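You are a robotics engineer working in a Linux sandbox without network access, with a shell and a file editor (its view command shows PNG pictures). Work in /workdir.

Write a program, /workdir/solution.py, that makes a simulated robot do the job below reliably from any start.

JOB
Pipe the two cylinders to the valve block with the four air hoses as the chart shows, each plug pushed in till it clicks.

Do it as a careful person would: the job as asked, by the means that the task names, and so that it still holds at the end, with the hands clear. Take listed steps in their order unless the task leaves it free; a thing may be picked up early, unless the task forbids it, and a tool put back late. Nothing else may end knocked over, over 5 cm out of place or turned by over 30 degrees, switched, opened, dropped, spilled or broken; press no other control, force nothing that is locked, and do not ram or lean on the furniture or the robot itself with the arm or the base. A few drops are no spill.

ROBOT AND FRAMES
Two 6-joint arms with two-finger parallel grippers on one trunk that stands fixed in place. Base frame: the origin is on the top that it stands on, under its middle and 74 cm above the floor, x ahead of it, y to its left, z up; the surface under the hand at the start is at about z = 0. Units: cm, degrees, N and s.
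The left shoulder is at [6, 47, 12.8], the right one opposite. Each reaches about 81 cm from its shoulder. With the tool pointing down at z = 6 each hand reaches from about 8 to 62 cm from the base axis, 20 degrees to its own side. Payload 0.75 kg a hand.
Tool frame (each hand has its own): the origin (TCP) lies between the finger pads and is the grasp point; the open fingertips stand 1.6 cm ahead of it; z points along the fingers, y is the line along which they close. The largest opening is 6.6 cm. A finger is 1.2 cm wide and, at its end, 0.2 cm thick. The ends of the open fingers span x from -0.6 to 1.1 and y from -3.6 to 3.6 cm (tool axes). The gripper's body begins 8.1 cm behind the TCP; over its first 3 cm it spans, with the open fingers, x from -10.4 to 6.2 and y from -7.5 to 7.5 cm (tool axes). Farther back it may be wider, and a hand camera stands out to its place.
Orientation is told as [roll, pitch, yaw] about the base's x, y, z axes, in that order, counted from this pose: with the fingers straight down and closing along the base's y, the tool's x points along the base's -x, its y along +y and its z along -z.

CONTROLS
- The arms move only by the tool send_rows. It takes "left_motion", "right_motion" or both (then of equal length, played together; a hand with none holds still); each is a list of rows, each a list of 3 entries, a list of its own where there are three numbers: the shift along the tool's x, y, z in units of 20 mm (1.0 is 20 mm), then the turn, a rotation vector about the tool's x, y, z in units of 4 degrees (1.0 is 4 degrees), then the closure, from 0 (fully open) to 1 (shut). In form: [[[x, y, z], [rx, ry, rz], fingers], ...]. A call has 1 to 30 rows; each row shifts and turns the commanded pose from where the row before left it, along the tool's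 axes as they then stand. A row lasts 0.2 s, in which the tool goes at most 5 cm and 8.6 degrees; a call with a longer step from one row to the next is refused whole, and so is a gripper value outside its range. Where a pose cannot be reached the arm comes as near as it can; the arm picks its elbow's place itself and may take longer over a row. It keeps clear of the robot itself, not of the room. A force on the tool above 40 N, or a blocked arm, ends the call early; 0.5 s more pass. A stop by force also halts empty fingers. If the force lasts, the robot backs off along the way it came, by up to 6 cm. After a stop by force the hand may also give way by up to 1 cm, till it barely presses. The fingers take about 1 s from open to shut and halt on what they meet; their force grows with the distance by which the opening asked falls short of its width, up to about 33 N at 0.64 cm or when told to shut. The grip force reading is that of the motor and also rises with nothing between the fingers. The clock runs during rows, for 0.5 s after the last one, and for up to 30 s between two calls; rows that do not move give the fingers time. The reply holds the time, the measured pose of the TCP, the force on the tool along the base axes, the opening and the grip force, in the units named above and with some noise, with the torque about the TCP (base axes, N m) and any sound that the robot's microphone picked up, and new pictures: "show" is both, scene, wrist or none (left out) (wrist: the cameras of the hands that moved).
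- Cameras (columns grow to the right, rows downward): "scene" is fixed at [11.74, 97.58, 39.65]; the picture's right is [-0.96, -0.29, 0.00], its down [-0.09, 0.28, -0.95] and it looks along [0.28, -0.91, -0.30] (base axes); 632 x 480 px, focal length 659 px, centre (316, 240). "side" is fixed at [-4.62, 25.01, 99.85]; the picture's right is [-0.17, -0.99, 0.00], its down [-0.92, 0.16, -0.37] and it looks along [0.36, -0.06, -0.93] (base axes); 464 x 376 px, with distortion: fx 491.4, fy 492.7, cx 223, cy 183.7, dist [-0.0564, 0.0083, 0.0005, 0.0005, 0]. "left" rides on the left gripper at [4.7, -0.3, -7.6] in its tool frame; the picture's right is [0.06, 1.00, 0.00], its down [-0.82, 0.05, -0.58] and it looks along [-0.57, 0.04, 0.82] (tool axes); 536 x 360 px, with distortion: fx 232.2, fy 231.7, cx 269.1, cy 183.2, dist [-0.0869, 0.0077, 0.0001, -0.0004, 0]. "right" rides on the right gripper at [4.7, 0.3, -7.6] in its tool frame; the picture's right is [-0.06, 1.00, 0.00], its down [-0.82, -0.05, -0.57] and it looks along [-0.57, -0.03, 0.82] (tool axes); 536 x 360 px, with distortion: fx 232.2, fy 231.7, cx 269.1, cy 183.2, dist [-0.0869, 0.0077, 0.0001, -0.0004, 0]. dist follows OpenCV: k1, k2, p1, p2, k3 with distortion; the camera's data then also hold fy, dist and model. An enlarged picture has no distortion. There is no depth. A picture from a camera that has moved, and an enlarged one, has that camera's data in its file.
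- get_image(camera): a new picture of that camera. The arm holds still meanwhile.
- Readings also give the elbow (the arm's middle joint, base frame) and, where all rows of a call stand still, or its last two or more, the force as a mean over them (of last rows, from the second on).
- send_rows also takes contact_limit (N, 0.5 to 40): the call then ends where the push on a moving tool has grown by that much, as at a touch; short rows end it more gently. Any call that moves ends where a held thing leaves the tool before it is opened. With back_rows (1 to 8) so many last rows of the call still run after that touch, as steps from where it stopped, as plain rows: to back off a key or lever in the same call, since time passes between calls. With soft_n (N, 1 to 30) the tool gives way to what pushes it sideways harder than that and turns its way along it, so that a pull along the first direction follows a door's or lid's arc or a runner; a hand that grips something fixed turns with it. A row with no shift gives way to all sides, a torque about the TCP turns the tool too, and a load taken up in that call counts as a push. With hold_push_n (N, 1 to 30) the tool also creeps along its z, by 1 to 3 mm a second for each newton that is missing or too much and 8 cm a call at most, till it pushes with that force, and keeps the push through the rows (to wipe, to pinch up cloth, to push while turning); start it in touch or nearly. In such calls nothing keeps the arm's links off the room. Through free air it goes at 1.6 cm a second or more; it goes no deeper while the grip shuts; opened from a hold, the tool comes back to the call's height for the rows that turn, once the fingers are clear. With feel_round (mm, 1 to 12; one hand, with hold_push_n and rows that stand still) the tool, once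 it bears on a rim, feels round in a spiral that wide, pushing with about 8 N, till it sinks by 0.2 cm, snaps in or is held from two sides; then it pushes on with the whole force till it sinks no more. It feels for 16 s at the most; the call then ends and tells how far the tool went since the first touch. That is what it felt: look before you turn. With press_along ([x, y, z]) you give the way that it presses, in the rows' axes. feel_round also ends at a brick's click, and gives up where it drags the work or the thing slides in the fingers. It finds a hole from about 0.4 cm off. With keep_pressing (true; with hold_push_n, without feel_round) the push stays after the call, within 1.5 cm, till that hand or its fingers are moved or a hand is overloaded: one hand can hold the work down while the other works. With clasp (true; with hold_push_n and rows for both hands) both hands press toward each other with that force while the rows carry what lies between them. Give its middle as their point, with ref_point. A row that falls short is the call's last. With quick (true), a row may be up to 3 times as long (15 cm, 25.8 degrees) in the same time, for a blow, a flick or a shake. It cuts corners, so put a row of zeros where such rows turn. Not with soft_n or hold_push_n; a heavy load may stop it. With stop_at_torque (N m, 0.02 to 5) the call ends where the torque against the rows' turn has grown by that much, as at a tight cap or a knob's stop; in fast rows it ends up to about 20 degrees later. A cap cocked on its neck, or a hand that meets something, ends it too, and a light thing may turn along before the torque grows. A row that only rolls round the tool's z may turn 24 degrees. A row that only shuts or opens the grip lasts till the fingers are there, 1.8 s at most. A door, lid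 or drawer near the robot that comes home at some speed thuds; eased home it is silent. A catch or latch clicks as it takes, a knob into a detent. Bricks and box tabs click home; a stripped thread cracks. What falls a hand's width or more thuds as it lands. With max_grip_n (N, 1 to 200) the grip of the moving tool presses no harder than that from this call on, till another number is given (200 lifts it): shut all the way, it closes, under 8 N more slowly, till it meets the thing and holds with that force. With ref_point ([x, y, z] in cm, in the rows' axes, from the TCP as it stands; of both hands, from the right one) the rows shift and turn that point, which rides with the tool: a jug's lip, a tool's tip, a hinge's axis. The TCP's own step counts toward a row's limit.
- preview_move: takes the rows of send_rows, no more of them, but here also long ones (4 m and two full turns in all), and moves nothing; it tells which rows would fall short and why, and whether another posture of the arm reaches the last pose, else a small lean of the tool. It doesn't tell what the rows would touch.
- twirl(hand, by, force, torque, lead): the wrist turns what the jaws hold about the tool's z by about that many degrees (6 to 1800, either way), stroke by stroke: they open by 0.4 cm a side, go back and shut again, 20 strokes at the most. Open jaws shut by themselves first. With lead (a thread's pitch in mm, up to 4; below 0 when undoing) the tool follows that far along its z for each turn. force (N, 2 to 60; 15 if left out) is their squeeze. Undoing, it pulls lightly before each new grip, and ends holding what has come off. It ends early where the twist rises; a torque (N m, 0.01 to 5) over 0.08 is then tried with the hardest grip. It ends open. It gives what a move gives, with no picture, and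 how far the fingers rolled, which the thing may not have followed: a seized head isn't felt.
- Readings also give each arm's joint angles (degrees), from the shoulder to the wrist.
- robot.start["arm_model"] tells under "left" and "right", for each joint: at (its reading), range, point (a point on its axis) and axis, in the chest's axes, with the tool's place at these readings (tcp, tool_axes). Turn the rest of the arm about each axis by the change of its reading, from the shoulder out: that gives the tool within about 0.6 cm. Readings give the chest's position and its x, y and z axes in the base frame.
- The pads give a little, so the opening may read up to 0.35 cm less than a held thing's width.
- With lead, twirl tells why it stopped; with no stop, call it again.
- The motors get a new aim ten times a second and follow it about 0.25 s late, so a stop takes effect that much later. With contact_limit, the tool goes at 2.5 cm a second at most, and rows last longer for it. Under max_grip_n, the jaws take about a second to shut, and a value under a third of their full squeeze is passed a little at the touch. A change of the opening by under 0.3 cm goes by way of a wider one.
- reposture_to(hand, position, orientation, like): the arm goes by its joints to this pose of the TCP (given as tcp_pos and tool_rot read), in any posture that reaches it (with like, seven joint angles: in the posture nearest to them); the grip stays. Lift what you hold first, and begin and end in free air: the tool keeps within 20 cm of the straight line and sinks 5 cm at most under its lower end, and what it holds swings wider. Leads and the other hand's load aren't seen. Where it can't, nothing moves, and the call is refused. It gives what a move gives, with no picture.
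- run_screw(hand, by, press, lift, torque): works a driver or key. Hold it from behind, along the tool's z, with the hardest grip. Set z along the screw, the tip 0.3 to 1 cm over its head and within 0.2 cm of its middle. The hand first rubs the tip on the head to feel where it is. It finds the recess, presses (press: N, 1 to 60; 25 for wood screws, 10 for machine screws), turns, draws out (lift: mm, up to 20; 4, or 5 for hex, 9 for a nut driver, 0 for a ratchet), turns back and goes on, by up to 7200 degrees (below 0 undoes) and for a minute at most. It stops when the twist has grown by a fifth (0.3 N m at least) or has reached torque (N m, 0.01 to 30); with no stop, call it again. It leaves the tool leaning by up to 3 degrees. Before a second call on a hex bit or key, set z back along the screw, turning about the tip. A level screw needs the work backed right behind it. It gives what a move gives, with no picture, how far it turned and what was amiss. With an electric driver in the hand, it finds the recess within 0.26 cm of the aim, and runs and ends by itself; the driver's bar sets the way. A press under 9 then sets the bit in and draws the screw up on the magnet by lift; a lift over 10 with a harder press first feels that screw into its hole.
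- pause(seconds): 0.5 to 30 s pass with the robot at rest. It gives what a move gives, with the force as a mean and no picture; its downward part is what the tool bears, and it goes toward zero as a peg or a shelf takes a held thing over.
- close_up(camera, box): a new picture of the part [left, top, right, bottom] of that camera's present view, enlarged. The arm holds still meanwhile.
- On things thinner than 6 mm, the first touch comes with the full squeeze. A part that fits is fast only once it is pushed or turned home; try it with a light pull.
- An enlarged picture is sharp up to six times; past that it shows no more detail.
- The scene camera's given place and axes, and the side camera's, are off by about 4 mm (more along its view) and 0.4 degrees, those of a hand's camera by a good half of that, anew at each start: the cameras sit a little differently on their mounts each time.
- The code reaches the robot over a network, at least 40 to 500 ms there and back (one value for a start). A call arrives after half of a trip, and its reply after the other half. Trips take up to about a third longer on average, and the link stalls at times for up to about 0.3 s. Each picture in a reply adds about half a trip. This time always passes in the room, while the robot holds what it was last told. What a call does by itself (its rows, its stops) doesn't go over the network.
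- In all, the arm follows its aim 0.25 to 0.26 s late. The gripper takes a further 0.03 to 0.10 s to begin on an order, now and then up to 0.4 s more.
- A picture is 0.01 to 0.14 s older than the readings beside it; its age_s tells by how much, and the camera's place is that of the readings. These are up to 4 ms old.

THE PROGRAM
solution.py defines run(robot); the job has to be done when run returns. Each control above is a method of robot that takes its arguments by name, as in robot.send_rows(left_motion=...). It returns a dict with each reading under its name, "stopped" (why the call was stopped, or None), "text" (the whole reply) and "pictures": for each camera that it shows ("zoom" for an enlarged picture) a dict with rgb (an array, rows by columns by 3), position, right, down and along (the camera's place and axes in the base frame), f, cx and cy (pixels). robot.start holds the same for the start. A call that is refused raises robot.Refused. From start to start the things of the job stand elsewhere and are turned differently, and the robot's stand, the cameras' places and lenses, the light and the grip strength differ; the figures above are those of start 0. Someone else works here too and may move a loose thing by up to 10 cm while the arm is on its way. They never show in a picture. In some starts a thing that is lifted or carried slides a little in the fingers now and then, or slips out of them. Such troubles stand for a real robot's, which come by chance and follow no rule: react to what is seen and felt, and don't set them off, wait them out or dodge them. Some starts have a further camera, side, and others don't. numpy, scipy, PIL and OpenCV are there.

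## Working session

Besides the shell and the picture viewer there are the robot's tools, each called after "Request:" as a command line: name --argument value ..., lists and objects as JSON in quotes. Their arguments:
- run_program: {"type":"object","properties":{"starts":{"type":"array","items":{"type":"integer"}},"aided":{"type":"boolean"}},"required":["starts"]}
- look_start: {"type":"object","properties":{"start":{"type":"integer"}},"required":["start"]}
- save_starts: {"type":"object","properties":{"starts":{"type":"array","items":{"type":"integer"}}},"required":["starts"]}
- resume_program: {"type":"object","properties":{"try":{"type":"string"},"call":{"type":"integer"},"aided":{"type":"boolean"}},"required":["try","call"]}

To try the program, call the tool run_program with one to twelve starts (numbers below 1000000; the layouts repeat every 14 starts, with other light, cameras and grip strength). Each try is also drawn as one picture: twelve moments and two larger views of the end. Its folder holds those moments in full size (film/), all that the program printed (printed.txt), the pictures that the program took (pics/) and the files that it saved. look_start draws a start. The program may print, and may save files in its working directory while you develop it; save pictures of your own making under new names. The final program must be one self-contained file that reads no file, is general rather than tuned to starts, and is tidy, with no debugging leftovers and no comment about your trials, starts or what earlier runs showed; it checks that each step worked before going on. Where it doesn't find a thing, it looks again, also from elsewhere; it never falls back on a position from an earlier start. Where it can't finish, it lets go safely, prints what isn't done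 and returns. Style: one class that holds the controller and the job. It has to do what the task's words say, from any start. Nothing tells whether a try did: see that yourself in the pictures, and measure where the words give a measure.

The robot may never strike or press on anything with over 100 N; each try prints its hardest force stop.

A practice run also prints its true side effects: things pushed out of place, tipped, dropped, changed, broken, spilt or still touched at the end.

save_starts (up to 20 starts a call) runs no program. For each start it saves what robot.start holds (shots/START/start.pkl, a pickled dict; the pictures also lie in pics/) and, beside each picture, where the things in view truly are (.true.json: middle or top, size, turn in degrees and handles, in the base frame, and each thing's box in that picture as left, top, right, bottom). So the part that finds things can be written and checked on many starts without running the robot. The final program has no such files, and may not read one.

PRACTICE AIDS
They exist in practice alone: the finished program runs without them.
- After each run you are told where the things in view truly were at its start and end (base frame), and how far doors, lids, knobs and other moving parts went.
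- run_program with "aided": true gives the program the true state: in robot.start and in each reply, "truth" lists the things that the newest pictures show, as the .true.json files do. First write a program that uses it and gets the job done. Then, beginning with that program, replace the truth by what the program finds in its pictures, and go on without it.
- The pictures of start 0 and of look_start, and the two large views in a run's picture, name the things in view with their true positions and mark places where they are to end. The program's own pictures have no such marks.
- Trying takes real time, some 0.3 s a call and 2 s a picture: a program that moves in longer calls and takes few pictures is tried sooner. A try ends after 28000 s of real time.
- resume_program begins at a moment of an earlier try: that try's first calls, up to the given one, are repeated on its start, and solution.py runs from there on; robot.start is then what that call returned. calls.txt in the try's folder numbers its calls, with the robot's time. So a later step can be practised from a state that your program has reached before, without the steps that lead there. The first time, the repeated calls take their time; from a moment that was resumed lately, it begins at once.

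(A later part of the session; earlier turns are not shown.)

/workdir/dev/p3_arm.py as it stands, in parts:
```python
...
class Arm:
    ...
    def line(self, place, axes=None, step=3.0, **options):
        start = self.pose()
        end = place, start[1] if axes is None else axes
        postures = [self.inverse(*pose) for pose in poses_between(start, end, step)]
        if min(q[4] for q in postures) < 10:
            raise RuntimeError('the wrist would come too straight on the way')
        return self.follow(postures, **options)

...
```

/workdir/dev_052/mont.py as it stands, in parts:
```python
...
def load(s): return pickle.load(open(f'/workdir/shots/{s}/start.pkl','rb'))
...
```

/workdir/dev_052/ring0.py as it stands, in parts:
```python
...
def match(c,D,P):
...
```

```bash
cd /workdir/dev; cat > /tmp/z4.py <<'E'
import pickle,glob,os,re,numpy as np,sys
ROW={1:18.3,6:18.3,12:18.3,2:28.3,7:28.3,9:28.3,10:28.3}
for run in sys.argv[1:]:
    d=f'/workdir/runs/{run}/log.pkl';n=int(run.split('start')[1]);row=ROW.get(n%14,23.3)
    tr=open(d.replace('log.pkl','trace.txt')).read().split('\n')
    L=pickle.load(open(d,'rb'));i=0;line={}
    for l in tr:
        if l.split() and l.split()[0].isdigit(): i=int(l.split()[0]);line[i]=l
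    for l in tr:
        if l.split() and l.split()[0].isdigit(): i=int(l.split()[0])
        if 'RESULT LID UP True' in l:
            j=max(k for k in range(i) if L[k]['tag'].startswith('swing_tail'));last=None
            for k in range(j-3,i+8):
                o=L[k]
                P=[tuple((np.array(t['centre'])-[row,15,0]).round(0).astype(int).tolist())+(t['yaw'],t['tilt']) for t in o.get('truth',[]) if t['name']=='red hose plug']
                if len(P)==2 and P!=last or k<j+4 or 'heard' in line[k+1] and 'snap' not in line[k+1]: print(run,line[k+1][:60],P,re.findall('heard.*',line[k+1]))
                last=P
            print()
E
python /tmp/z4.py 055_start48 055_start34 055_start54 055_start132 | cut -c1-200
```

```text
055_start48 307 take<connect 532.9 [21.61 19.45  8.69] F [0.5, -1.6, -3. [(22, 20, 8, 12.0, 90), (21, -21, 1, 177.0, 90)] []
055_start48 308 PIC check_hold<take ('red', array([21.7, 20.2,  7.5]), 9 [(22, 20, 8, 12.0, 90), (21, -21, 1, 172.0, 90)] []
055_start48 309 swing_tail<connect 541.2 [15.37 27.33 38.45] F [-2.7, 0. [(16, 27, 37, -21.0, 46), (22, 20, 3, -12.0, 11)] []
055_start48 310 swing_tail<connect 543.6 [24.88 31.01 36.82] F [-3.3, 0. [(25, 31, 35, 17.0, 46), (29, 42, 1, 46.0, 13)] []
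055_start48 311 insert<connect 547.6 [-2.87 15.26 16.37] F [-0.1, -0.2,  [(-2, 16, 16, 23.0, 9), (12, 43, -3, 50.0, 29)] []
055_start48 312 PIC check_hold<insert ('red', array([-1.9, 15.8, 15.6]), [(-2, 16, 16, 23.0, 9), (13, 43, -3, 50.0, 30)] []
055_start48 313 insert<connect 550.2 [-1.75 15.69  9.35] F [1.1, -1.0, 1 [(-1, 16, 9, 23.0, 1), (10, 44, -7, 78.0, 10)] []
055_start48 314 PIC sight_port<insert ('red', array([-0.8, 16.2,  8.7]), [(-1, 16, 9, 22.0, 1), (10, 44, -7, 79.0, 11)] []
055_start48 315 creep<insert 552.4 [-1.97 15.53  7.9 ] F [0.6, 2.2, 0.8] [(-1, 16, 7, 22.0, 4), (10, 44, -7, 77.0, 12)] []
055_start48 317 creep<insert 554.4 [-1.96 15.51  7.53] F [-0.1, 2.4, 1.2 [(-1, 16, 7, 22.0, 5), (10, 44, -7, 77.0, 12)] []
055_start48 318 creep<insert 555.6 [-1.85 15.54  7.56] F [-0.7, -2.2, -2 [(-1, 16, 7, 22.0, 5), (10, 44, -7, 78.0, 11)] []
055_start48 319 creep<insert 556.7 [-1.84 15.73  7.67] F [-0.6, -2.5, -2 [(-1, 16, 7, 22.0, 5), (10, 44, -8, 79.0, 10)] []
055_start48 320 creep<insert 558.0 [-1.89 15.68  7.75] F [0.4, 0.0, -3.4 [(-1, 16, 7, 22.0, 5), (10, 44, -8, 78.0, 11)] []
055_start48 322 enter<insert 560.3 [-1.87 15.68  6.92] F [-1.8, -0.2, 9. [(-1, 16, 6, 21.0, 8), (10, 44, -8, 78.0, 11)] []
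055_start48 323 lead<bear 561.4 [-1.89 15.68  6.9 ] F [0.4, 0.2, 8.3] w  [(-1, 16, 6, 21.0, 9), (10, 44, -8, 78.0, 11)] []
055_start48 324 lead<bear 562.5 [-1.89 15.66  6.81] F [0.3, -1.5, 13.3]  [(-1, 16, 6, 21.0, 9), (10, 44, -8, 78.0, 12)] []
055_start48 325 lead<bear 563.9 [-1.88 15.67  6.74] F [0.3, -1.7, 16.4]  [(-1, 16, 6, 21.0, 9), (10, 44, -8, 78.0, 11)] []
055_start48 328 lead<bear 567.5 [-1.85 15.73  6.27] F [2.6, -2.3, 22.6]  [(-1, 16, 6, 21.0, 8), (10, 44, -8, 79.0, 11)] []
055_start48 329 lead<bear 568.6 [-1.82 15.78  6.14] F [2.7, -3.8, 21.7]  [(-1, 16, 6, 21.0, 7), (10, 44, -8, 79.0, 10)] []
055_start48 330 lead<relax 569.8 [-1.83 15.79  6.11] F [-0.1, -1.0, 1.2] [(-1, 16, 6, 21.0, 7), (10, 44, -8, 80.0, 10)] []
055_start48 331 release<insert 571.1 [-1.82 15.79  6.11] F [0.3, -1.1, - [(-1, 16, 6, 22.0, 3), (9, 44, -9, 84.0, 10)] []
055_start48 332 release<insert 572.7 [-5.05 13.57  6.89] F [1.4, 2.2, 0. [(-1, 16, 6, 22.0, 2), (9, 44, -9, 83.0, 9)] []

055_start48 373 pull_up<replug 648.4 [-1.7 16.2  8.6] F [0.8, -2.6, -1.1 [(-1, 17, 8, 22.0, 4), (9, 44, -9, 85.0, 9)] []
055_start48 374 pull_up<replug 649.5 [-1.73 16.23  9.  ] F [0.4, -3.4, - [(-1, 17, 8, 21.0, 5), (9, 44, -9, 85.0, 9)] []
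055_start48 375 PIC check_hold<replug ('red', array([-0.8, 16.6,  8.1]), [(-1, 17, 8, 21.0, 5), (9, 44, -9, 85.0, 9)] []
055_start48 376 swing_tail<replug 656.7 [25.51 31.18 36.34] F [-4.6, 0.1 [(26, 31, 35, 18.0, 42), (27, 35, 2, 28.0, 37)] []
055_start48 377 insert<replug 660.7 [-2.92 15.09 16.25] F [1.0, -0.2, 0. [(-2, 16, 15, 22.0, 4), (9, 43, -4, 61.0, 23)] []
055_start48 378 PIC check_hold<insert ('red', array([-1.9, 15.6, 15.3]), [(-2, 16, 15, 22.0, 4), (9, 43, -4, 62.0, 24)] []
055_start48 379 insert<replug 663.5 [-1.58 16.01  9.5 ] F [-1.3, -0.3, 1 [(-1, 16, 9, 22.0, 0), (7, 44, -8, 87.0, 8)] []
055_start48 380 PIC sight_port<insert ('red', array([-0.6, 16.5,  8.6]), [(-1, 16, 9, 22.0, 0), (7, 44, -8, 87.0, 9)] []
055_start48 381 creep<insert 665.7 [-1.73 15.47  8.17] F [-0.2, 3.1, 0.9 [(-1, 16, 7, 21.0, 4), (8, 44, -8, 86.0, 10)] []
055_start48 382 PIC sight_port<insert ('red', array([-0.8, 15.9,  7.4]), [(-1, 16, 7, 21.0, 4), (7, 44, -8, 86.0, 8)] []
055_start48 383 creep<insert 667.8 [-1.84 15.43  7.98] F [0.8, -0.7, 1.1 [(-1, 16, 7, 20.0, 5), (8, 44, -8, 86.0, 10)] []
055_start48 384 creep<insert 669.0 [-1.86 15.6   7.69] F [-0.6, -1.1, 1. [(-1, 16, 7, 20.0, 6), (8, 44, -8, 86.0, 10)] []
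055_start48 385 enter<insert 670.2 [-1.89 15.68  7.09] F [-0.4, -3.9, 8. [(-1, 16, 6, 19.0, 10), (8, 44, -8, 86.0, 10)] []
055_start48 392 lead<bear 678.4 [-1.88 15.74  6.44] F [3.9, -1.0, 22.6]  [(-1, 16, 6, 19.0, 9), (7, 44, -8, 87.0, 8)] []
055_start48 393 lead<relax 679.5 [-1.89 15.74  6.43] F [-2.4, 2.9, 3.5]  [(-1, 16, 6, 19.0, 9), (7, 44, -8, 87.0, 9)] []
055_start48 394 release<insert 680.9 [-1.84 15.62  6.38] F [0.4, 0.1, -0 [(-1, 16, 6, 21.0, 3), (7, 44, -9, 86.0, 8)] []
055_start48 395 release<insert 682.4 [-4.89 13.73  7.67] F [1.2, 2.0, 0. [(-1, 16, 6, 21.0, 3), (7, 44, -9, 86.0, 7)] []

055_start48 438 pull_up<replug 759.5 [-1.63 16.56  8.7 ] F [-0.6, -1.7,  [(-1, 17, 8, 21.0, 4), (7, 44, -10, 89.0, 5)] []
055_start48 439 pull_up<replug 760.8 [-1.56 16.91  9.15] F [-0.1, -3.6,  [(-1, 17, 8, 21.0, 6), (7, 44, -10, 89.0, 6)] []
055_start48 440 PIC check_hold<replug ('red', array([-0.7, 17.2,  8.1]), [(-1, 17, 8, 21.0, 6), (7, 44, -10, 89.0, 6)] []
055_start48 441 swing_tail<replug 767.8 [25.08 31.05 36.05] F [-2.7, 0.8 [(25, 31, 34, 18.0, 37), (24, 29, 2, 31.0, 39)] []
055_start48 442 insert<replug 771.8 [-2.51 15.26 16.6 ] F [0.6, -0.4, 1. [(-2, 16, 16, 21.0, 0), (31, 22, 1, 55.0, 65)] []
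055_start48 443 PIC check_hold<insert ('red', array([-1.6, 15.7, 15.6]), [(-2, 16, 16, 21.0, 0), (31, 22, 1, 58.0, 65)] []
055_start48 444 insert<replug 774.6 [-1.83 16.09  9.89] F [-1.3, -0.9, 2 [(-1, 16, 9, 21.0, 0), (30, 22, 1, 88.0, 90)] []
055_start48 445 PIC sight_port<insert ('red', array([-1. , 16.6,  8.8]), [(-1, 17, 9, 21.0, 0), (30, 22, 1, 86.0, 90)] []
055_start48 446 creep<insert 776.7 [-1.6  15.47  8.25] F [0.0, 2.4, 0.6] [(-1, 16, 7, 22.0, 4), (31, 22, 1, 74.0, 90)] []
055_start48 448 creep<insert 779.1 [-1.63 15.5   7.96] F [1.1, -0.3, 1.8 [(-1, 16, 7, 21.0, 5), (31, 22, 1, 74.0, 90)] []
055_start48 451 enter<insert 782.8 [-1.77 15.68  7.41] F [-1.4, -3.2, 8. [(-1, 16, 6, 19.0, 9), (31, 22, 1, 74.0, 90)] []
055_start48 452 enter<insert 799.9 [-1.41 15.86  7.1 ] F [-3.2, 0.1, 7.3 [(-1, 16, 6, 19.0, 7), (31, 22, 1, 74.0, 90)] []
055_start48 454 lead<bear 802.1 [-1.45 15.82  6.73] F [-3.1, -1.6, 19.5] [(-1, 16, 6, 20.0, 8), (31, 22, 1, 74.0, 90)] ["heard: snap']"]
055_start48 455 lead<bear 803.3 [-1.44 15.87  6.68] F [-1.8, -4.2, 26.7] [(-1, 16, 6, 20.0, 7), (31, 22, 1, 74.0, 90)] []
055_start48 457 release<insert 806.0 [-1.35 15.94  6.63] F [-0.1, 1.5, 1 [(-1, 16, 6, 20.0, 4), (31, 22, 1, 74.0, 90)] []

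055_start48 500 pull_up<replug 888.0 [-1.48 16.46  9.03] F [-0.1, -3.1,  [(-1, 17, 8, 19.0, 7), (31, 22, 1, 73.0, 90)] []
055_start48 501 pull_up<replug 889.2 [-1.47 16.57  9.3 ] F [0.2, -2.9, - [(-1, 17, 8, 19.0, 8), (31, 22, 1, 73.0, 90)] []
055_start48 502 PIC check_hold<replug ('red', array([-0.6, 16.9,  8.2]), [(-1, 17, 8, 19.0, 8), (31, 22, 1, 73.0, 90)] []
055_start48 503 swing_tail<replug 896.3 [25.04 31.21 36.33] F [-3.9, 1.0 [(25, 31, 34, 15.0, 42), (26, 30, 2, 39.0, 43)] []
055_start48 504 insert<replug 900.2 [-2.81 15.33 16.7 ] F [0.2, -0.1, 0. [(-2, 16, 16, 21.0, 11), (28, 24, 1, 84.0, 90)] []
055_start48 505 PIC check_hold<insert ('red', array([-1.8, 15.8, 15.6]), [(-2, 16, 16, 21.0, 11), (28, 24, 1, 84.0, 90)] []
055_start48 506 insert<replug 902.9 [-1.83 15.71  9.4 ] F [-0.1, -0.7, 1 [(-1, 16, 8, 22.0, 1), (29, 24, 1, 73.0, 90)] []
055_start48 507 PIC sight_port<insert ('red', array([-0.8, 16.2,  8.5]), [(-1, 16, 8, 22.0, 1), (29, 24, 1, 72.0, 90)] []
055_start48 508 creep<insert 905.1 [-1.92 15.4   8.27] F [-0.2, 2.8, 0.2 [(-1, 16, 7, 21.0, 3), (29, 24, 1, 72.0, 90)] []
055_start48 510 creep<insert 907.4 [-2.08 15.45  7.91] F [-0.9, -0.7, 1. [(-1, 16, 7, 20.0, 4), (29, 24, 1, 72.0, 90)] []
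055_start48 511 enter<insert 908.6 [-2.03 15.59  7.19] F [-1.1, -2.5, 7. [(-1, 16, 6, 18.0, 9), (29, 24, 1, 72.0, 90)] []
055_start48 512 enter<insert 925.9 [-1.96 15.65  6.74] F [6.1, 0.5, 6.6] [(-1, 16, 6, 21.0, 7), (30, 24, 1, 68.0, 90)] []
055_start48 513 lead<bear 927.0 [-1.93 15.67  6.55] F [5.4, -2.5, 13.3]  [(-1, 16, 6, 21.0, 8), (30, 24, 1, 68.0, 90)] []
055_start48 514 lead<bear 928.3 [-1.96 15.73  6.4 ] F [6.0, -3.8, 18.2]  [(-1, 16, 6, 20.0, 8), (30, 24, 1, 68.0, 90)] ["heard: snap']"]
055_start48 516 release<insert 930.8 [-2.09 15.8   6.17] F [0.4, -1.6, - [(-1, 16, 6, 22.0, 4), (30, 24, 1, 67.0, 90)] []

055_start34 272 take<connect 310.2 [21.87 19.32  8.77] F [1.7, -0.1, -2. [(22, 20, 8, -180.0, 90), (21, -21, 1, -1.0, 90)] []
055_start34 273 PIC check_hold<take ('red', array([21.8, 20.2,  7.5]), 9 [(22, 20, 8, 180.0, 90), (21, -21, 1, -1.0, 90)] []
055_start34 274 swing_tail<connect 317.4 [15.38 27.39 38.56] F [-2.8, 0. [(16, 27, 37, -20.0, 40), (23, 23, 3, -9.0, 7)] []
055_start34 275 swing_tail<connect 319.3 [24.82 31.27 36.87] F [-3.3, 0. [(25, 32, 35, 19.0, 38), (33, 41, 2, 38.0, 20)] []
055_start34 276 insert<connect 322.8 [-2.89 14.97 16.41] F [-0.3, 0.2, 0 [(-2, 16, 16, 23.0, 1), (12, 43, -3, 53.0, 33)] []
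055_start34 277 PIC check_hold<insert ('red', array([-2. , 15.5, 15.5]), [(-2, 16, 16, 23.0, 1), (12, 43, -3, 53.0, 33)] []
055_start34 278 insert<connect 324.6 [-1.64 16.04  9.44] F [-0.7, -0.2,  [(-1, 17, 9, 23.0, 0), (9, 44, -8, 80.0, 8)] []
055_start34 279 PIC sight_port<insert ('red', array([-0.7, 16.6,  8.5]), [(-1, 17, 8, 23.0, 0), (9, 44, -8, 80.0, 9)] []
055_start34 280 creep<insert 325.6 [-1.7  15.37  8.37] F [0.6, 2.1, 0.6] [(-1, 16, 8, 22.0, 3), (9, 44, -8, 78.0, 11)] []
055_start34 281 PIC sight_port<insert ('red', array([-0.8, 15.9,  7.5]), [(-1, 16, 8, 22.0, 3), (9, 44, -8, 78.0, 12)] []
055_start34 282 creep<insert 326.8 [-1.79 15.37  7.99] F [-0.1, -0.6, 2. [(-1, 16, 7, 22.0, 5), (9, 44, -8, 77.0, 11)] []
055_start34 284 enter<insert 328.3 [-1.74 15.69  7.4 ] F [0.5, -2.5, 2.3 [(-1, 16, 7, 21.0, 8), (9, 44, -8, 77.0, 10)] []
055_start34 285 enter<insert 329.0 [-1.77 15.62  7.21] F [-0.2, -2.8, 6. [(-1, 16, 6, 20.0, 8), (9, 44, -8, 77.0, 11)] []
055_start34 289 lead<bear 332.2 [-1.76 15.63  7.07] F [0.3, 0.1, 13.1] w [(-1, 16, 6, 20.0, 9), (9, 44, -8, 77.0, 11)] []
055_start34 292 lead<bear 334.5 [-1.72 15.65  6.8 ] F [1.9, -0.3, 13.5]  [(-1, 16, 6, 20.0, 8), (9, 44, -8, 77.0, 11)] []
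055_start34 297 lead<bear 338.0 [-1.41 15.3   7.78] F [-0.6, -0.6, -3.6] [(0, 16, 7, 19.0, 7), (9, 44, -8, 76.0, 11)] []
055_start34 298 lead<relax 338.8 [-1.32 15.21  7.82] F [0.5, -1.8, -2.9] [(0, 16, 7, 19.0, 7), (9, 44, -8, 78.0, 12)] []
055_start34 299 pull_up<insert 339.6 [-1.26 15.42  9.06] F [0.2, -2.9, - [(0, 16, 8, 19.0, 3), (9, 44, -8, 78.0, 11)] []
055_start34 302 creep<insert 341.6 [-1.89 15.45  8.43] F [-0.5, -0.5, 1. [(-1, 16, 8, 16.0, 6), (9, 44, -8, 78.0, 12)] []
055_start34 304 creep<insert 342.7 [-2.01 15.56  8.  ] F [0.2, -0.3, 1.5 [(-1, 16, 7, 15.0, 7), (9, 44, -8, 77.0, 11)] []
055_start34 305 creep<insert 343.4 [-2.   15.55  7.87] F [-0.5, 1.6, 2.0 [(-1, 16, 7, 15.0, 8), (9, 44, -8, 77.0, 11)] []
055_start34 306 enter<insert 344.2 [-1.93 15.62  7.22] F [0.0, 0.1, 5.0] [(-1, 16, 6, 14.0, 11), (9, 44, -8, 77.0, 12)] []
055_start34 307 enter<insert 344.9 [-1.94 15.54  7.11] F [-3.5, -2.2, 10 [(-1, 16, 6, 14.0, 12), (9, 44, -8, 77.0, 12)] []
055_start34 308 lead<bear 345.7 [-1.96 15.53  7.08] F [0.1, 1.9, 8.7] w  [(-1, 16, 6, 14.0, 13), (9, 44, -8, 77.0, 12)] []
055_start34 309 lead<bear 346.4 [-1.96 15.57  7.03] F [-1.2, 1.7, 14.4]  [(-1, 16, 6, 13.0, 13), (9, 44, -8, 77.0, 12)] []
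055_start34 318 lead<bear 352.9 [-1.95 15.52  7.27] F [-5.5, 1.9, -4.4]  [(-1, 16, 7, 13.0, 13), (9, 44, -8, 77.0, 12)] []
055_start34 319 lead<relax 353.6 [-1.95 15.52  7.29] F [-2.2, 2.7, -0.4] [(-1, 16, 7, 13.0, 13), (9, 44, -8, 76.0, 12)] []
055_start34 320 pull_up<insert 354.4 [-1.85 15.72  8.53] F [-0.7, -2.9,  [(-1, 16, 8, 14.0, 8), (9, 44, -8, 76.0, 12)] []
055_start34 321 pull_up<insert 355.1 [-1.83 15.8   8.98] F [-1.0, -2.7,  [(-1, 16, 8, 14.0, 7), (9, 44, -8, 79.0, 12)] []
055_start34 323 insert<connect 356.4 [-1.68 15.95  9.06] F [0.3, 0.3, -3 [(-1, 16, 8, 21.0, 1), (8, 44, -8, 83.0, 9)] []
055_start34 324 creep<insert 357.2 [-1.89 15.52  8.42] F [0.6, 2.2, 1.3] [(-1, 16, 8, 21.0, 2), (9, 44, -8, 80.0, 12)] []
055_start34 325 PIC sight_port<insert ('red', array([-1. , 16. ,  7.6]), [(-1, 16, 8, 21.0, 3), (9, 44, -8, 80.0, 11)] []
055_start34 326 creep<insert 358.3 [-1.94 15.44  7.94] F [0.8, 2.5, 1.0] [(-1, 16, 7, 21.0, 4), (9, 44, -8, 80.0, 10)] []
055_start34 329 creep<insert 360.6 [-1.75 15.73  7.99] F [-0.4, -2.3, -2 [(-1, 16, 7, 21.0, 4), (8, 44, -8, 81.0, 9)] []
055_start34 330 creep<insert 361.4 [-1.83 15.52  7.96] F [1.1, 3.8, 0.8] [(-1, 16, 7, 21.0, 4), (9, 44, -8, 80.0, 10)] []
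055_start34 332 enter<insert 362.9 [-1.82 15.63  7.26] F [-0.3, -0.1, 4. [(-1, 16, 6, 20.0, 9), (9, 44, -8, 80.0, 11)] []
055_start34 333 enter<insert 363.6 [-1.85 15.59  7.11] F [-2.5, -1.6, 9. [(-1, 16, 6, 19.0, 10), (9, 44, -8, 80.0, 11)] []
055_start34 336 lead<bear 365.9 [-1.82 15.6   7.  ] F [-0.6, -0.9, 14.9] [(-1, 16, 6, 19.0, 10), (9, 44, -8, 80.0, 10)] []
055_start34 338 lead<bear 367.4 [-1.85 15.57  6.81] F [1.9, -0.2, 17.1]  [(-1, 16, 6, 19.0, 11), (9, 44, -8, 80.0, 12)] []
055_start34 339 lead<bear 368.2 [-1.83 15.62  6.62] F [1.8, -3.9, 17.6]  [(-1, 16, 6, 20.0, 11), (9, 44, -8, 81.0, 11)] ["heard: snap']"]
055_start34 340 lead<bear 368.9 [-1.8  15.65  6.54] F [4.7, -4.0, 20.6]  [(-1, 16, 6, 20.0, 10), (9, 44, -8, 81.0, 10)] []
055_start34 342 release<insert 370.6 [-1.79 15.62  6.5 ] F [-0.7, -1.2,  [(-1, 16, 6, 20.0, 2), (9, 44, -9, 81.0, 10)] []
055_start34 343 release<insert 371.8 [-4.66 13.53  8.09] F [0.3, 3.7, 0. [(-1, 16, 6, 21.0, 2), (8, 44, -9, 82.0, 8)] []

055_start34 385 pull_up<replug 428.2 [-1.63 16.27  8.86] F [-1.4, -2.7,  [(-1, 17, 8, 21.0, 5), (8, 44, -9, 84.0, 8)] []
055_start34 386 pull_up<replug 429.0 [-1.59 16.42  9.18] F [-0.5, -2.9,  [(-1, 17, 8, 21.0, 6), (8, 44, -9, 85.0, 7)] []
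055_start34 387 PIC check_hold<replug ('red', array([-0.8, 16.8,  8.2]), [(-1, 17, 8, 21.0, 6), (8, 44, -9, 85.0, 7)] []
055_start34 388 swing_tail<replug 435.0 [25.33 31.06 36.25] F [-3.9, 1.6 [(26, 31, 34, 17.0, 38), (24, 31, 2, 28.0, 39)] []
055_start34 389 insert<replug 438.5 [-2.6  15.19 16.47] F [0.1, -0.8, 0. [(-2, 16, 16, 21.0, 1), (23, 29, 1, 120.0, 90)] []
055_start34 390 PIC check_hold<insert ('red', array([-1.7, 15.7, 15.5]), [(-2, 16, 16, 21.0, 0), (23, 29, 1, 120.0, 90)] []
055_start34 391 insert<replug 440.2 [-1.75 16.08  9.66] F [-0.8, -0.8, 1 [(-1, 17, 9, 21.0, 0), (31, 32, 1, 110.0, 90)] []
055_start34 393 creep<insert 441.4 [-1.57 15.51  8.45] F [-0.4, 3.0, 1.6 [(-1, 16, 8, 21.0, 4), (31, 32, 1, 111.0, 90)] []
055_start34 395 creep<insert 442.4 [-1.6  15.49  8.12] F [-0.1, 0.3, 1.6 [(-1, 16, 7, 21.0, 5), (31, 32, 1, 111.0, 90)] []
055_start34 396 creep<insert 443.2 [-1.81 15.5   7.96] F [-0.1, -0.6, 0. [(-1, 16, 7, 20.0, 5), (31, 32, 1, 111.0, 90)] []
055_start34 401 enter<insert 447.0 [-1.68 15.65  7.39] F [0.7, -3.8, 6.2 [(-1, 16, 6, 19.0, 8), (31, 32, 1, 110.0, 90)] []
055_start34 402 enter<insert 458.2 [-1.57 15.6   7.01] F [0.4, 0.0, 0.1] [(-1, 16, 6, 17.0, 9), (31, 32, 1, 110.0, 90)] []
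055_start34 408 release<insert 463.0 [-1.71 15.65  6.62] F [0.5, -1.7, 0 [(-1, 16, 6, 18.0, 4), (31, 32, 1, 111.0, 90)] []

055_start54 322 take<connect 458.7 [17.51 32.02  8.55] F [-0.3, -0.3, -3 [(17, 33, 8, 175.0, 89), (27, 23, 1, 137.0, 90)] []
055_start54 323 PIC check_hold<take ('red', array([17.4, 32.8,  7.5]), 8 [(17, 33, 8, 175.0, 89), (27, 23, 1, 137.0, 90)] []
055_start54 324 swing_tail<connect 466.0 [21.28 29.3  37.42] F [-3.1, 0. [(21, 29, 36, -56.0, 42), (26, 28, 2, 3.0, 7)] []
055_start54 325 swing_tail<connect 467.2 [24.89 30.77 36.72] F [-4.0, -0 [(25, 31, 35, -41.0, 40), (27, 28, 2, 0.0, 22)] []
055_start54 326 insert<connect 471.0 [-2.67 15.27 16.45] F [1.0, -0.2, 0 [(-2, 16, 16, -35.0, 3), (23, 31, 1, -42.0, 90)] []
055_start54 327 PIC check_hold<insert ('red', array([-1.6, 15.8, 15.5]), [(-2, 16, 16, -35.0, 3), (23, 31, 1, -42.0, 90)] []
055_start54 328 insert<connect 473.0 [-1.53 15.96  9.51] F [-0.6, -1.4,  [(0, 16, 9, -35.0, 0), (24, 31, 1, -29.0, 90)] []
055_start54 330 creep<insert 474.3 [-1.97 15.41  8.17] F [1.3, 2.5, 0.4] [(-1, 16, 7, -36.0, 4), (24, 31, 1, -26.0, 90)] []
055_start54 332 creep<insert 475.7 [-2.05 15.38  7.83] F [1.4, 2.8, 0.9] [(-1, 16, 7, -37.0, 6), (24, 31, 1, -26.0, 90)] []
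055_start54 334 enter<insert 477.6 [-2.02 15.56  7.22] F [-0.4, -3.2, 4. [(-1, 16, 6, -38.0, 10), (24, 31, 1, -26.0, 90)] []
055_start54 335 enter<insert 478.4 [-2.   15.58  7.05] F [-3.1, -4.3, 9. [(-1, 16, 6, -37.0, 10), (24, 31, 1, -26.0, 90)] []
055_start54 339 lead<bear 481.8 [-2.03 15.55  6.85] F [2.2, -1.0, 19.7]  [(-1, 16, 6, -38.0, 10), (24, 31, 1, -26.0, 90)] []
055_start54 340 lead<bear 482.6 [-2.04 15.54  6.81] F [3.4, -1.2, 20.3]  [(-1, 16, 6, -38.0, 11), (24, 31, 1, -26.0, 90)] []
055_start54 344 release<insert 486.2 [-2.12 15.54  6.55] F [-0.4, -1.1,  [(-1, 16, 6, -38.0, 4), (24, 31, 1, -26.0, 90)] []

055_start132 291 take<connect 405.8 [22.42 19.24  8.53] F [1.5, 0.0, -3.0 [(23, 20, 7, 163.0, 90), (21, -21, 1, -1.0, 90)] []
055_start132 292 PIC check_hold<take ('red', array([22.5, 20. ,  7.4]), 9 [(22, 20, 7, 162.0, 90), (21, -21, 1, -1.0, 90)] []
055_start132 293 swing_tail<connect 413.3 [15.42 27.58 38.65] F [-2.6, 0. [(16, 28, 37, -21.0, 47), (24, 24, 2, -6.0, 5)] []
055_start132 294 swing_tail<connect 415.4 [24.82 31.28 36.93] F [-4.3, -0 [(25, 32, 35, 18.0, 45), (32, 41, 1, 46.0, 11)] []
055_start132 295 insert<connect 419.0 [-2.91 15.25 16.35] F [0.6, -1.0, 1 [(-2, 16, 16, 23.0, 7), (24, 34, 1, 125.0, 90)] []
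055_start132 296 PIC check_hold<insert ('red', array([-2. , 15.8, 15.5]), [(-2, 16, 16, 23.0, 7), (24, 34, 1, 125.0, 90)] []
055_start132 297 insert<connect 421.1 [-1.55 15.91  9.09] F [-0.4, -0.5,  [(-1, 16, 8, 23.0, 1), (25, 36, 1, -29.0, 90)] []
055_start132 298 PIC sight_port<insert ('red', array([-0.6, 16.4,  8.4]), [(-1, 16, 8, 23.0, 0), (25, 36, 1, -29.0, 90)] []
055_start132 299 creep<insert 422.6 [-1.78 15.49  8.12] F [0.4, 2.1, 0.7] [(-1, 16, 8, 22.0, 2), (25, 36, 1, -29.0, 90)] []
055_start132 300 PIC sight_port<insert ('red', array([-0.8, 16. ,  7.5]), [(-1, 16, 8, 22.0, 3), (25, 36, 1, -29.0, 90)] []
055_start132 301 creep<insert 424.0 [-1.92 15.46  7.8 ] F [0.8, 0.4, 0.9] [(-1, 16, 7, 21.0, 4), (25, 36, 1, -29.0, 90)] []
055_start132 302 creep<insert 424.9 [-1.92 15.59  7.71] F [0.3, -1.0, 1.1 [(-1, 16, 7, 21.0, 5), (25, 36, 1, -29.0, 90)] []
055_start132 303 enter<insert 425.8 [-1.86 15.67  7.1 ] F [-0.5, -3.0, 7. [(-1, 16, 6, 20.0, 7), (25, 36, 1, -29.0, 90)] []
055_start132 304 enter<insert 439.1 [-1.68 15.56  6.69] F [-1.3, -3.4, -0 [(-1, 16, 6, 21.0, 9), (25, 36, 1, -29.0, 90)] []
055_start132 306 lead<bear 440.9 [-1.69 15.6   6.69] F [0.5, -2.8, 13.0]  [(-1, 16, 6, 21.0, 8), (25, 36, 1, -29.0, 90)] []
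055_start132 313 release<insert 447.6 [-1.72 15.71  6.32] F [-1.0, -3.1,  [(-1, 16, 6, 20.0, 4), (25, 36, 1, -29.0, 90)] []
```

```bash
cd /workdir/dev; cat > ins.py <<'E'
import glob,re,collections,sys
import numpy as np
ROW={1:18.3,6:18.3,12:18.3,2:28.3,7:28.3,9:28.3,10:28.3}
H=collections.defaultdict(list)
for f in sorted(glob.glob('/workdir/runs/0*/trace.txt')):
    run=f.split('/')[-2]
    if not sys.argv[1]<=run[:3]<=sys.argv[2]: continue
    row=ROW.get(int(run.split('start')[1])%14,23.3);felt=0;push=0
    for l in open(f):
        if '> aim' in l: felt=push=0
        if '> FELT' in l: felt=1
        m=re.match(r'\s+> push (\d+) .* False',l)
        if m: push=int(m.group(1))
        m=re.match(r'\s+> RESULT (.*?) (True|False)',l)
        if m: H[row,m.group(1)].append((m.group(2)=='False',felt,push))
for k in sorted(H):
    a=np.array(H[k]);print(k,'n',len(a),'fail',a[:,0].sum(),'felt',a[:,1].sum(),'push',sorted(a[:,2].tolist()))
E
python ins.py 040 055
```

```text
(18.3, '1') n 18 fail 0 felt 1 push [8, 12, 12, 12, 15, 15, 15, 15, 15, 15, 15, 15, 15, 15, 15, 18, 20, 24]
(18.3, '2') n 19 fail 0 felt 3 push [0, 0, 0, 12, 12, 12, 12, 12, 12, 12, 12, 15, 15, 15, 15, 15, 18, 18, 18]
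(18.3, '3') n 18 fail 0 felt 3 push [0, 0, 8, 12, 12, 12, 12, 12, 12, 12, 12, 15, 15, 15, 15, 15, 15, 15]
(18.3, '4') n 19 fail 0 felt 6 push [0, 0, 0, 0, 0, 0, 12, 12, 12, 12, 12, 12, 12, 12, 12, 12, 12, 12, 15]
(18.3, 'LID DOWN') n 18 fail 0 felt 3 push [0, 8, 12, 15, 15, 18, 18, 18, 18, 18, 18, 20, 20, 20, 20, 20, 20, 22]
(18.3, 'LID UP') n 33 fail 6 felt 11 push [0, 0, 8, 8, 12, 12, 12, 15, 18, 18, 18, 18, 20, 20, 20, 20, 20, 20, 20, 20, 22, 22, 22, 22, 22, 24, 24, 24, 24, 24, 24, 24, 24]
(18.3, 'LIFT DOWN') n 20 fail 0 felt 13 push [0, 0, 0, 0, 0, 0, 0, 0, 0, 0, 0, 8, 8, 12, 12, 12, 12, 12, 12, 12]
(18.3, 'LIFT UP') n 19 fail 1 felt 13 push [0, 0, 0, 0, 0, 0, 0, 0, 0, 0, 12, 12, 12, 12, 12, 12, 12, 12, 24]
(23.3, '1') n 20 fail 1 felt 3 push [0, 0, 8, 12, 12, 12, 15, 15, 15, 15, 15, 15, 15, 15, 15, 18, 18, 18, 20, 22]
(23.3, '2') n 18 fail 0 felt 3 push [0, 0, 12, 12, 12, 12, 12, 12, 12, 12, 12, 15, 15, 15, 15, 15, 15, 22]
(23.3, '3') n 16 fail 0 felt 2 push [8, 12, 12, 12, 12, 12, 12, 15, 15, 15, 15, 15, 15, 15, 15, 15]
(23.3, '4') n 18 fail 0 felt 3 push [0, 0, 0, 12, 12, 12, 12, 12, 12, 12, 12, 12, 12, 12, 12, 12, 15, 15]
(23.3, 'LID DOWN') n 18 fail 1 felt 1 push [12, 12, 12, 12, 15, 15, 15, 15, 18, 18, 18, 18, 18, 18, 18, 20, 20, 24]
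(23.3, 'LID UP') n 22 fail 1 felt 2 push [8, 15, 15, 15, 18, 18, 18, 18, 18, 18, 18, 18, 18, 20, 20, 20, 20, 22, 22, 24, 24, 24]
(23.3, 'LIFT DOWN') n 18 fail 0 felt 7 push [0, 0, 0, 0, 0, 8, 8, 12, 12, 12, 12, 12, 12, 12, 12, 12, 12, 12]
(23.3, 'LIFT UP') n 19 fail 1 felt 10 push [0, 0, 0, 0, 0, 8, 8, 8, 8, 8, 8, 12, 12, 12, 12, 12, 12, 15, 18]
(28.3, '1') n 10 fail 0 felt 2 push [0, 0, 15, 15, 15, 15, 15, 15, 18, 18]
(28.3, '2') n 10 fail 0 felt 3 push [0, 0, 8, 12, 12, 12, 12, 12, 12, 12]
(28.3, '3') n 9 fail 0 felt 4 push [0, 0, 0, 12, 12, 12, 12, 15, 15]
(28.3, '4') n 10 fail 0 felt 3 push [0, 0, 0, 12, 12, 12, 12, 12, 12, 12]
(28.3, 'LID DOWN') n 10 fail 0 felt 2 push [0, 8, 12, 12, 12, 15, 15, 15, 15, 22]
(28.3, 'LID UP') n 9 fail 0 felt 1 push [8, 12, 15, 15, 15, 15, 18, 18, 18]
(28.3, 'LIFT DOWN') n 17 fail 0 felt 12 push [0, 0, 0, 0, 0, 0, 0, 0, 0, 8, 8, 12, 12, 12, 12, 12, 12]
(28.3, 'LIFT UP') n 11 fail 1 felt 5 push [0, 0, 0, 8, 12, 12, 12, 12, 12, 12, 12]
```

```bash
cd /workdir; grep -B7 -A1 "lay_down" runs/055_start54/trace.txt | cut -c1-190 | head -50; echo; grep -h "lay_down" runs/0[45]*/trace.txt | awk '{print}' | grep -v "w 2\.[2-5]" | cut -c1-120 | head -50
```

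```text
149 insert<connect 205.1 [  0.18 -13.36  16.24] F [0.5, 0.0, 1.5] w 1.16   
150 PIC check_hold<insert ('yellow', array([ -0.3, -14.2,  15.3]), 11)  
    > held [0.09 0.01 0.04] 64.8 0.1 [ 0.69  0.64 -0.01  0.97] 
    > entry LIFT UP None
    > TROUBLE the plug sits too awkwardly in the fingers
At 205 s: the plug sits too awkwardly in the fingers
151 lead<relax 206.4 [  0.19 -13.35  16.13] F [0.3, 0.8, -0.5] w 1.16   
152 lay_down<let_go 211.7 [14.77 23.3   2.18] F [0.1, -1.0, 1.6] w 1.16   
153 lay_down<let_go 212.7 [14.82 23.37  2.11] F [-0.7, 0.5, 1.4] w 2.35   
154 lay_down<let_go 213.8 [14.94 23.33  7.83] F [-0.8, 0.4, -2.6] w 2.35   
    > entry LIFT UP (6.562815237348666, -110)
--
    > RESULT LID UP False [-0.17  0.13 -1.31] [-0.8   0.84  0.07  1.63 -1.22 -0.49]
302 lead<relax 427.6 [-2.24 15.48  6.1 ] F [5.8, -0.7, 8.6] w 1.16   
303 PIC sight_port<insert ('red', array([-1.1, 16.1,  6.2]), 15)  
    > held [-0.61  0.02 -0.1 ] 54.6 -2.0 [0.68 0.49 0.22 0.98] {'blue'}
    > TROUBLE the plug has slipped in the fingers
At 428 s: the plug has slipped in the fingers
304 lead<relax 428.9 [-2.24 15.48  6.1 ] F [4.4, -0.8, 7.8] w 1.16   
305 lay_down<let_go 435.8 [16.98 32.2  19.69] F [-3.5, 1.4, -0.3] w 1.16   
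306 lay_down<let_go 437.9 [17.45 32.65  1.71] F [-5.7, -3.3, 25.7] w 1.18   
307 lay_down<let_go 438.8 [17.41 32.64  1.46] F [1.8, -0.6, 3.4] w 1.57  stopped in row 1 (left hand): the force on the tool passed its limit at 40 N (the readings 
308 let_go<connect 439.9 [17.29 32.64  1.48] F [-4.0, -1.1, 5.4] w 2.36   

118 lay_down<gather 216.4 [17.98 32.55  1.91] F [-1.4, -1.2, 6.5] w 1.18   
151 lay_down<gather 246.6 [17.87 32.86  3.1 ] F [0.0, -0.4, 2.2] w 1.15   
166 lay_down<let_go 270.2 [14.65 23.07  4.39] F [1.1, -0.2, 1.9] w 1.17   
167 lay_down<let_go 271.3 [14.72 22.84  1.35] F [-8.8, -1.6, 22.5] w 1.2   
151 lay_down<let_go 234.7 [14.81 23.58  2.06] F [0.1, -0.9, 1.6] w 1.18   
113 lay_down<let_go 229.8 [ 10.23 -17.74   7.92] F [0.5, -1.3, 1.8] w 0.01  stopped in row 4 (left hand): the held thing
264 lay_down<let_go 513.9 [16.86 26.49 21.12] F [0.2, -0.1, 1.2] w 1.15   
265 lay_down<let_go 517.2 [18.12 32.54  2.57] F [-1.0, -2.0, 8.3] w 1.14   
111 lay_down<gather 174.3 [17.73 32.8  18.82] F [0.1, -0.3, 1.2] w 1.15   
112 lay_down<gather 176.2 [17.78 32.8   2.32] F [1.0, -0.5, 2.7] w 1.15   
208 lay_down<let_go 346.6 [17.89  5.35  2.59] F [1.5, -0.8, 1.4] w 1.16   
269 lay_down<connect 366.4 [15.06 23.96  2.64] F [0.3, 0.1, 1.7] w 1.19   
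152 lay_down<let_go 211.7 [14.77 23.3   2.18] F [0.1, -1.0, 1.6] w 1.16   
305 lay_down<let_go 435.8 [16.98 32.2  19.69] F [-3.5, 1.4, -0.3] w 1.16   
306 lay_down<let_go 437.9 [17.45 32.65  1.71] F [-5.7, -3.3, 25.7] w 1.18   
307 lay_down<let_go 438.8 [17.41 32.64  1.46] F [1.8, -0.6, 3.4] w 1.57  stopped in row 1 (left hand): the force on the 
```

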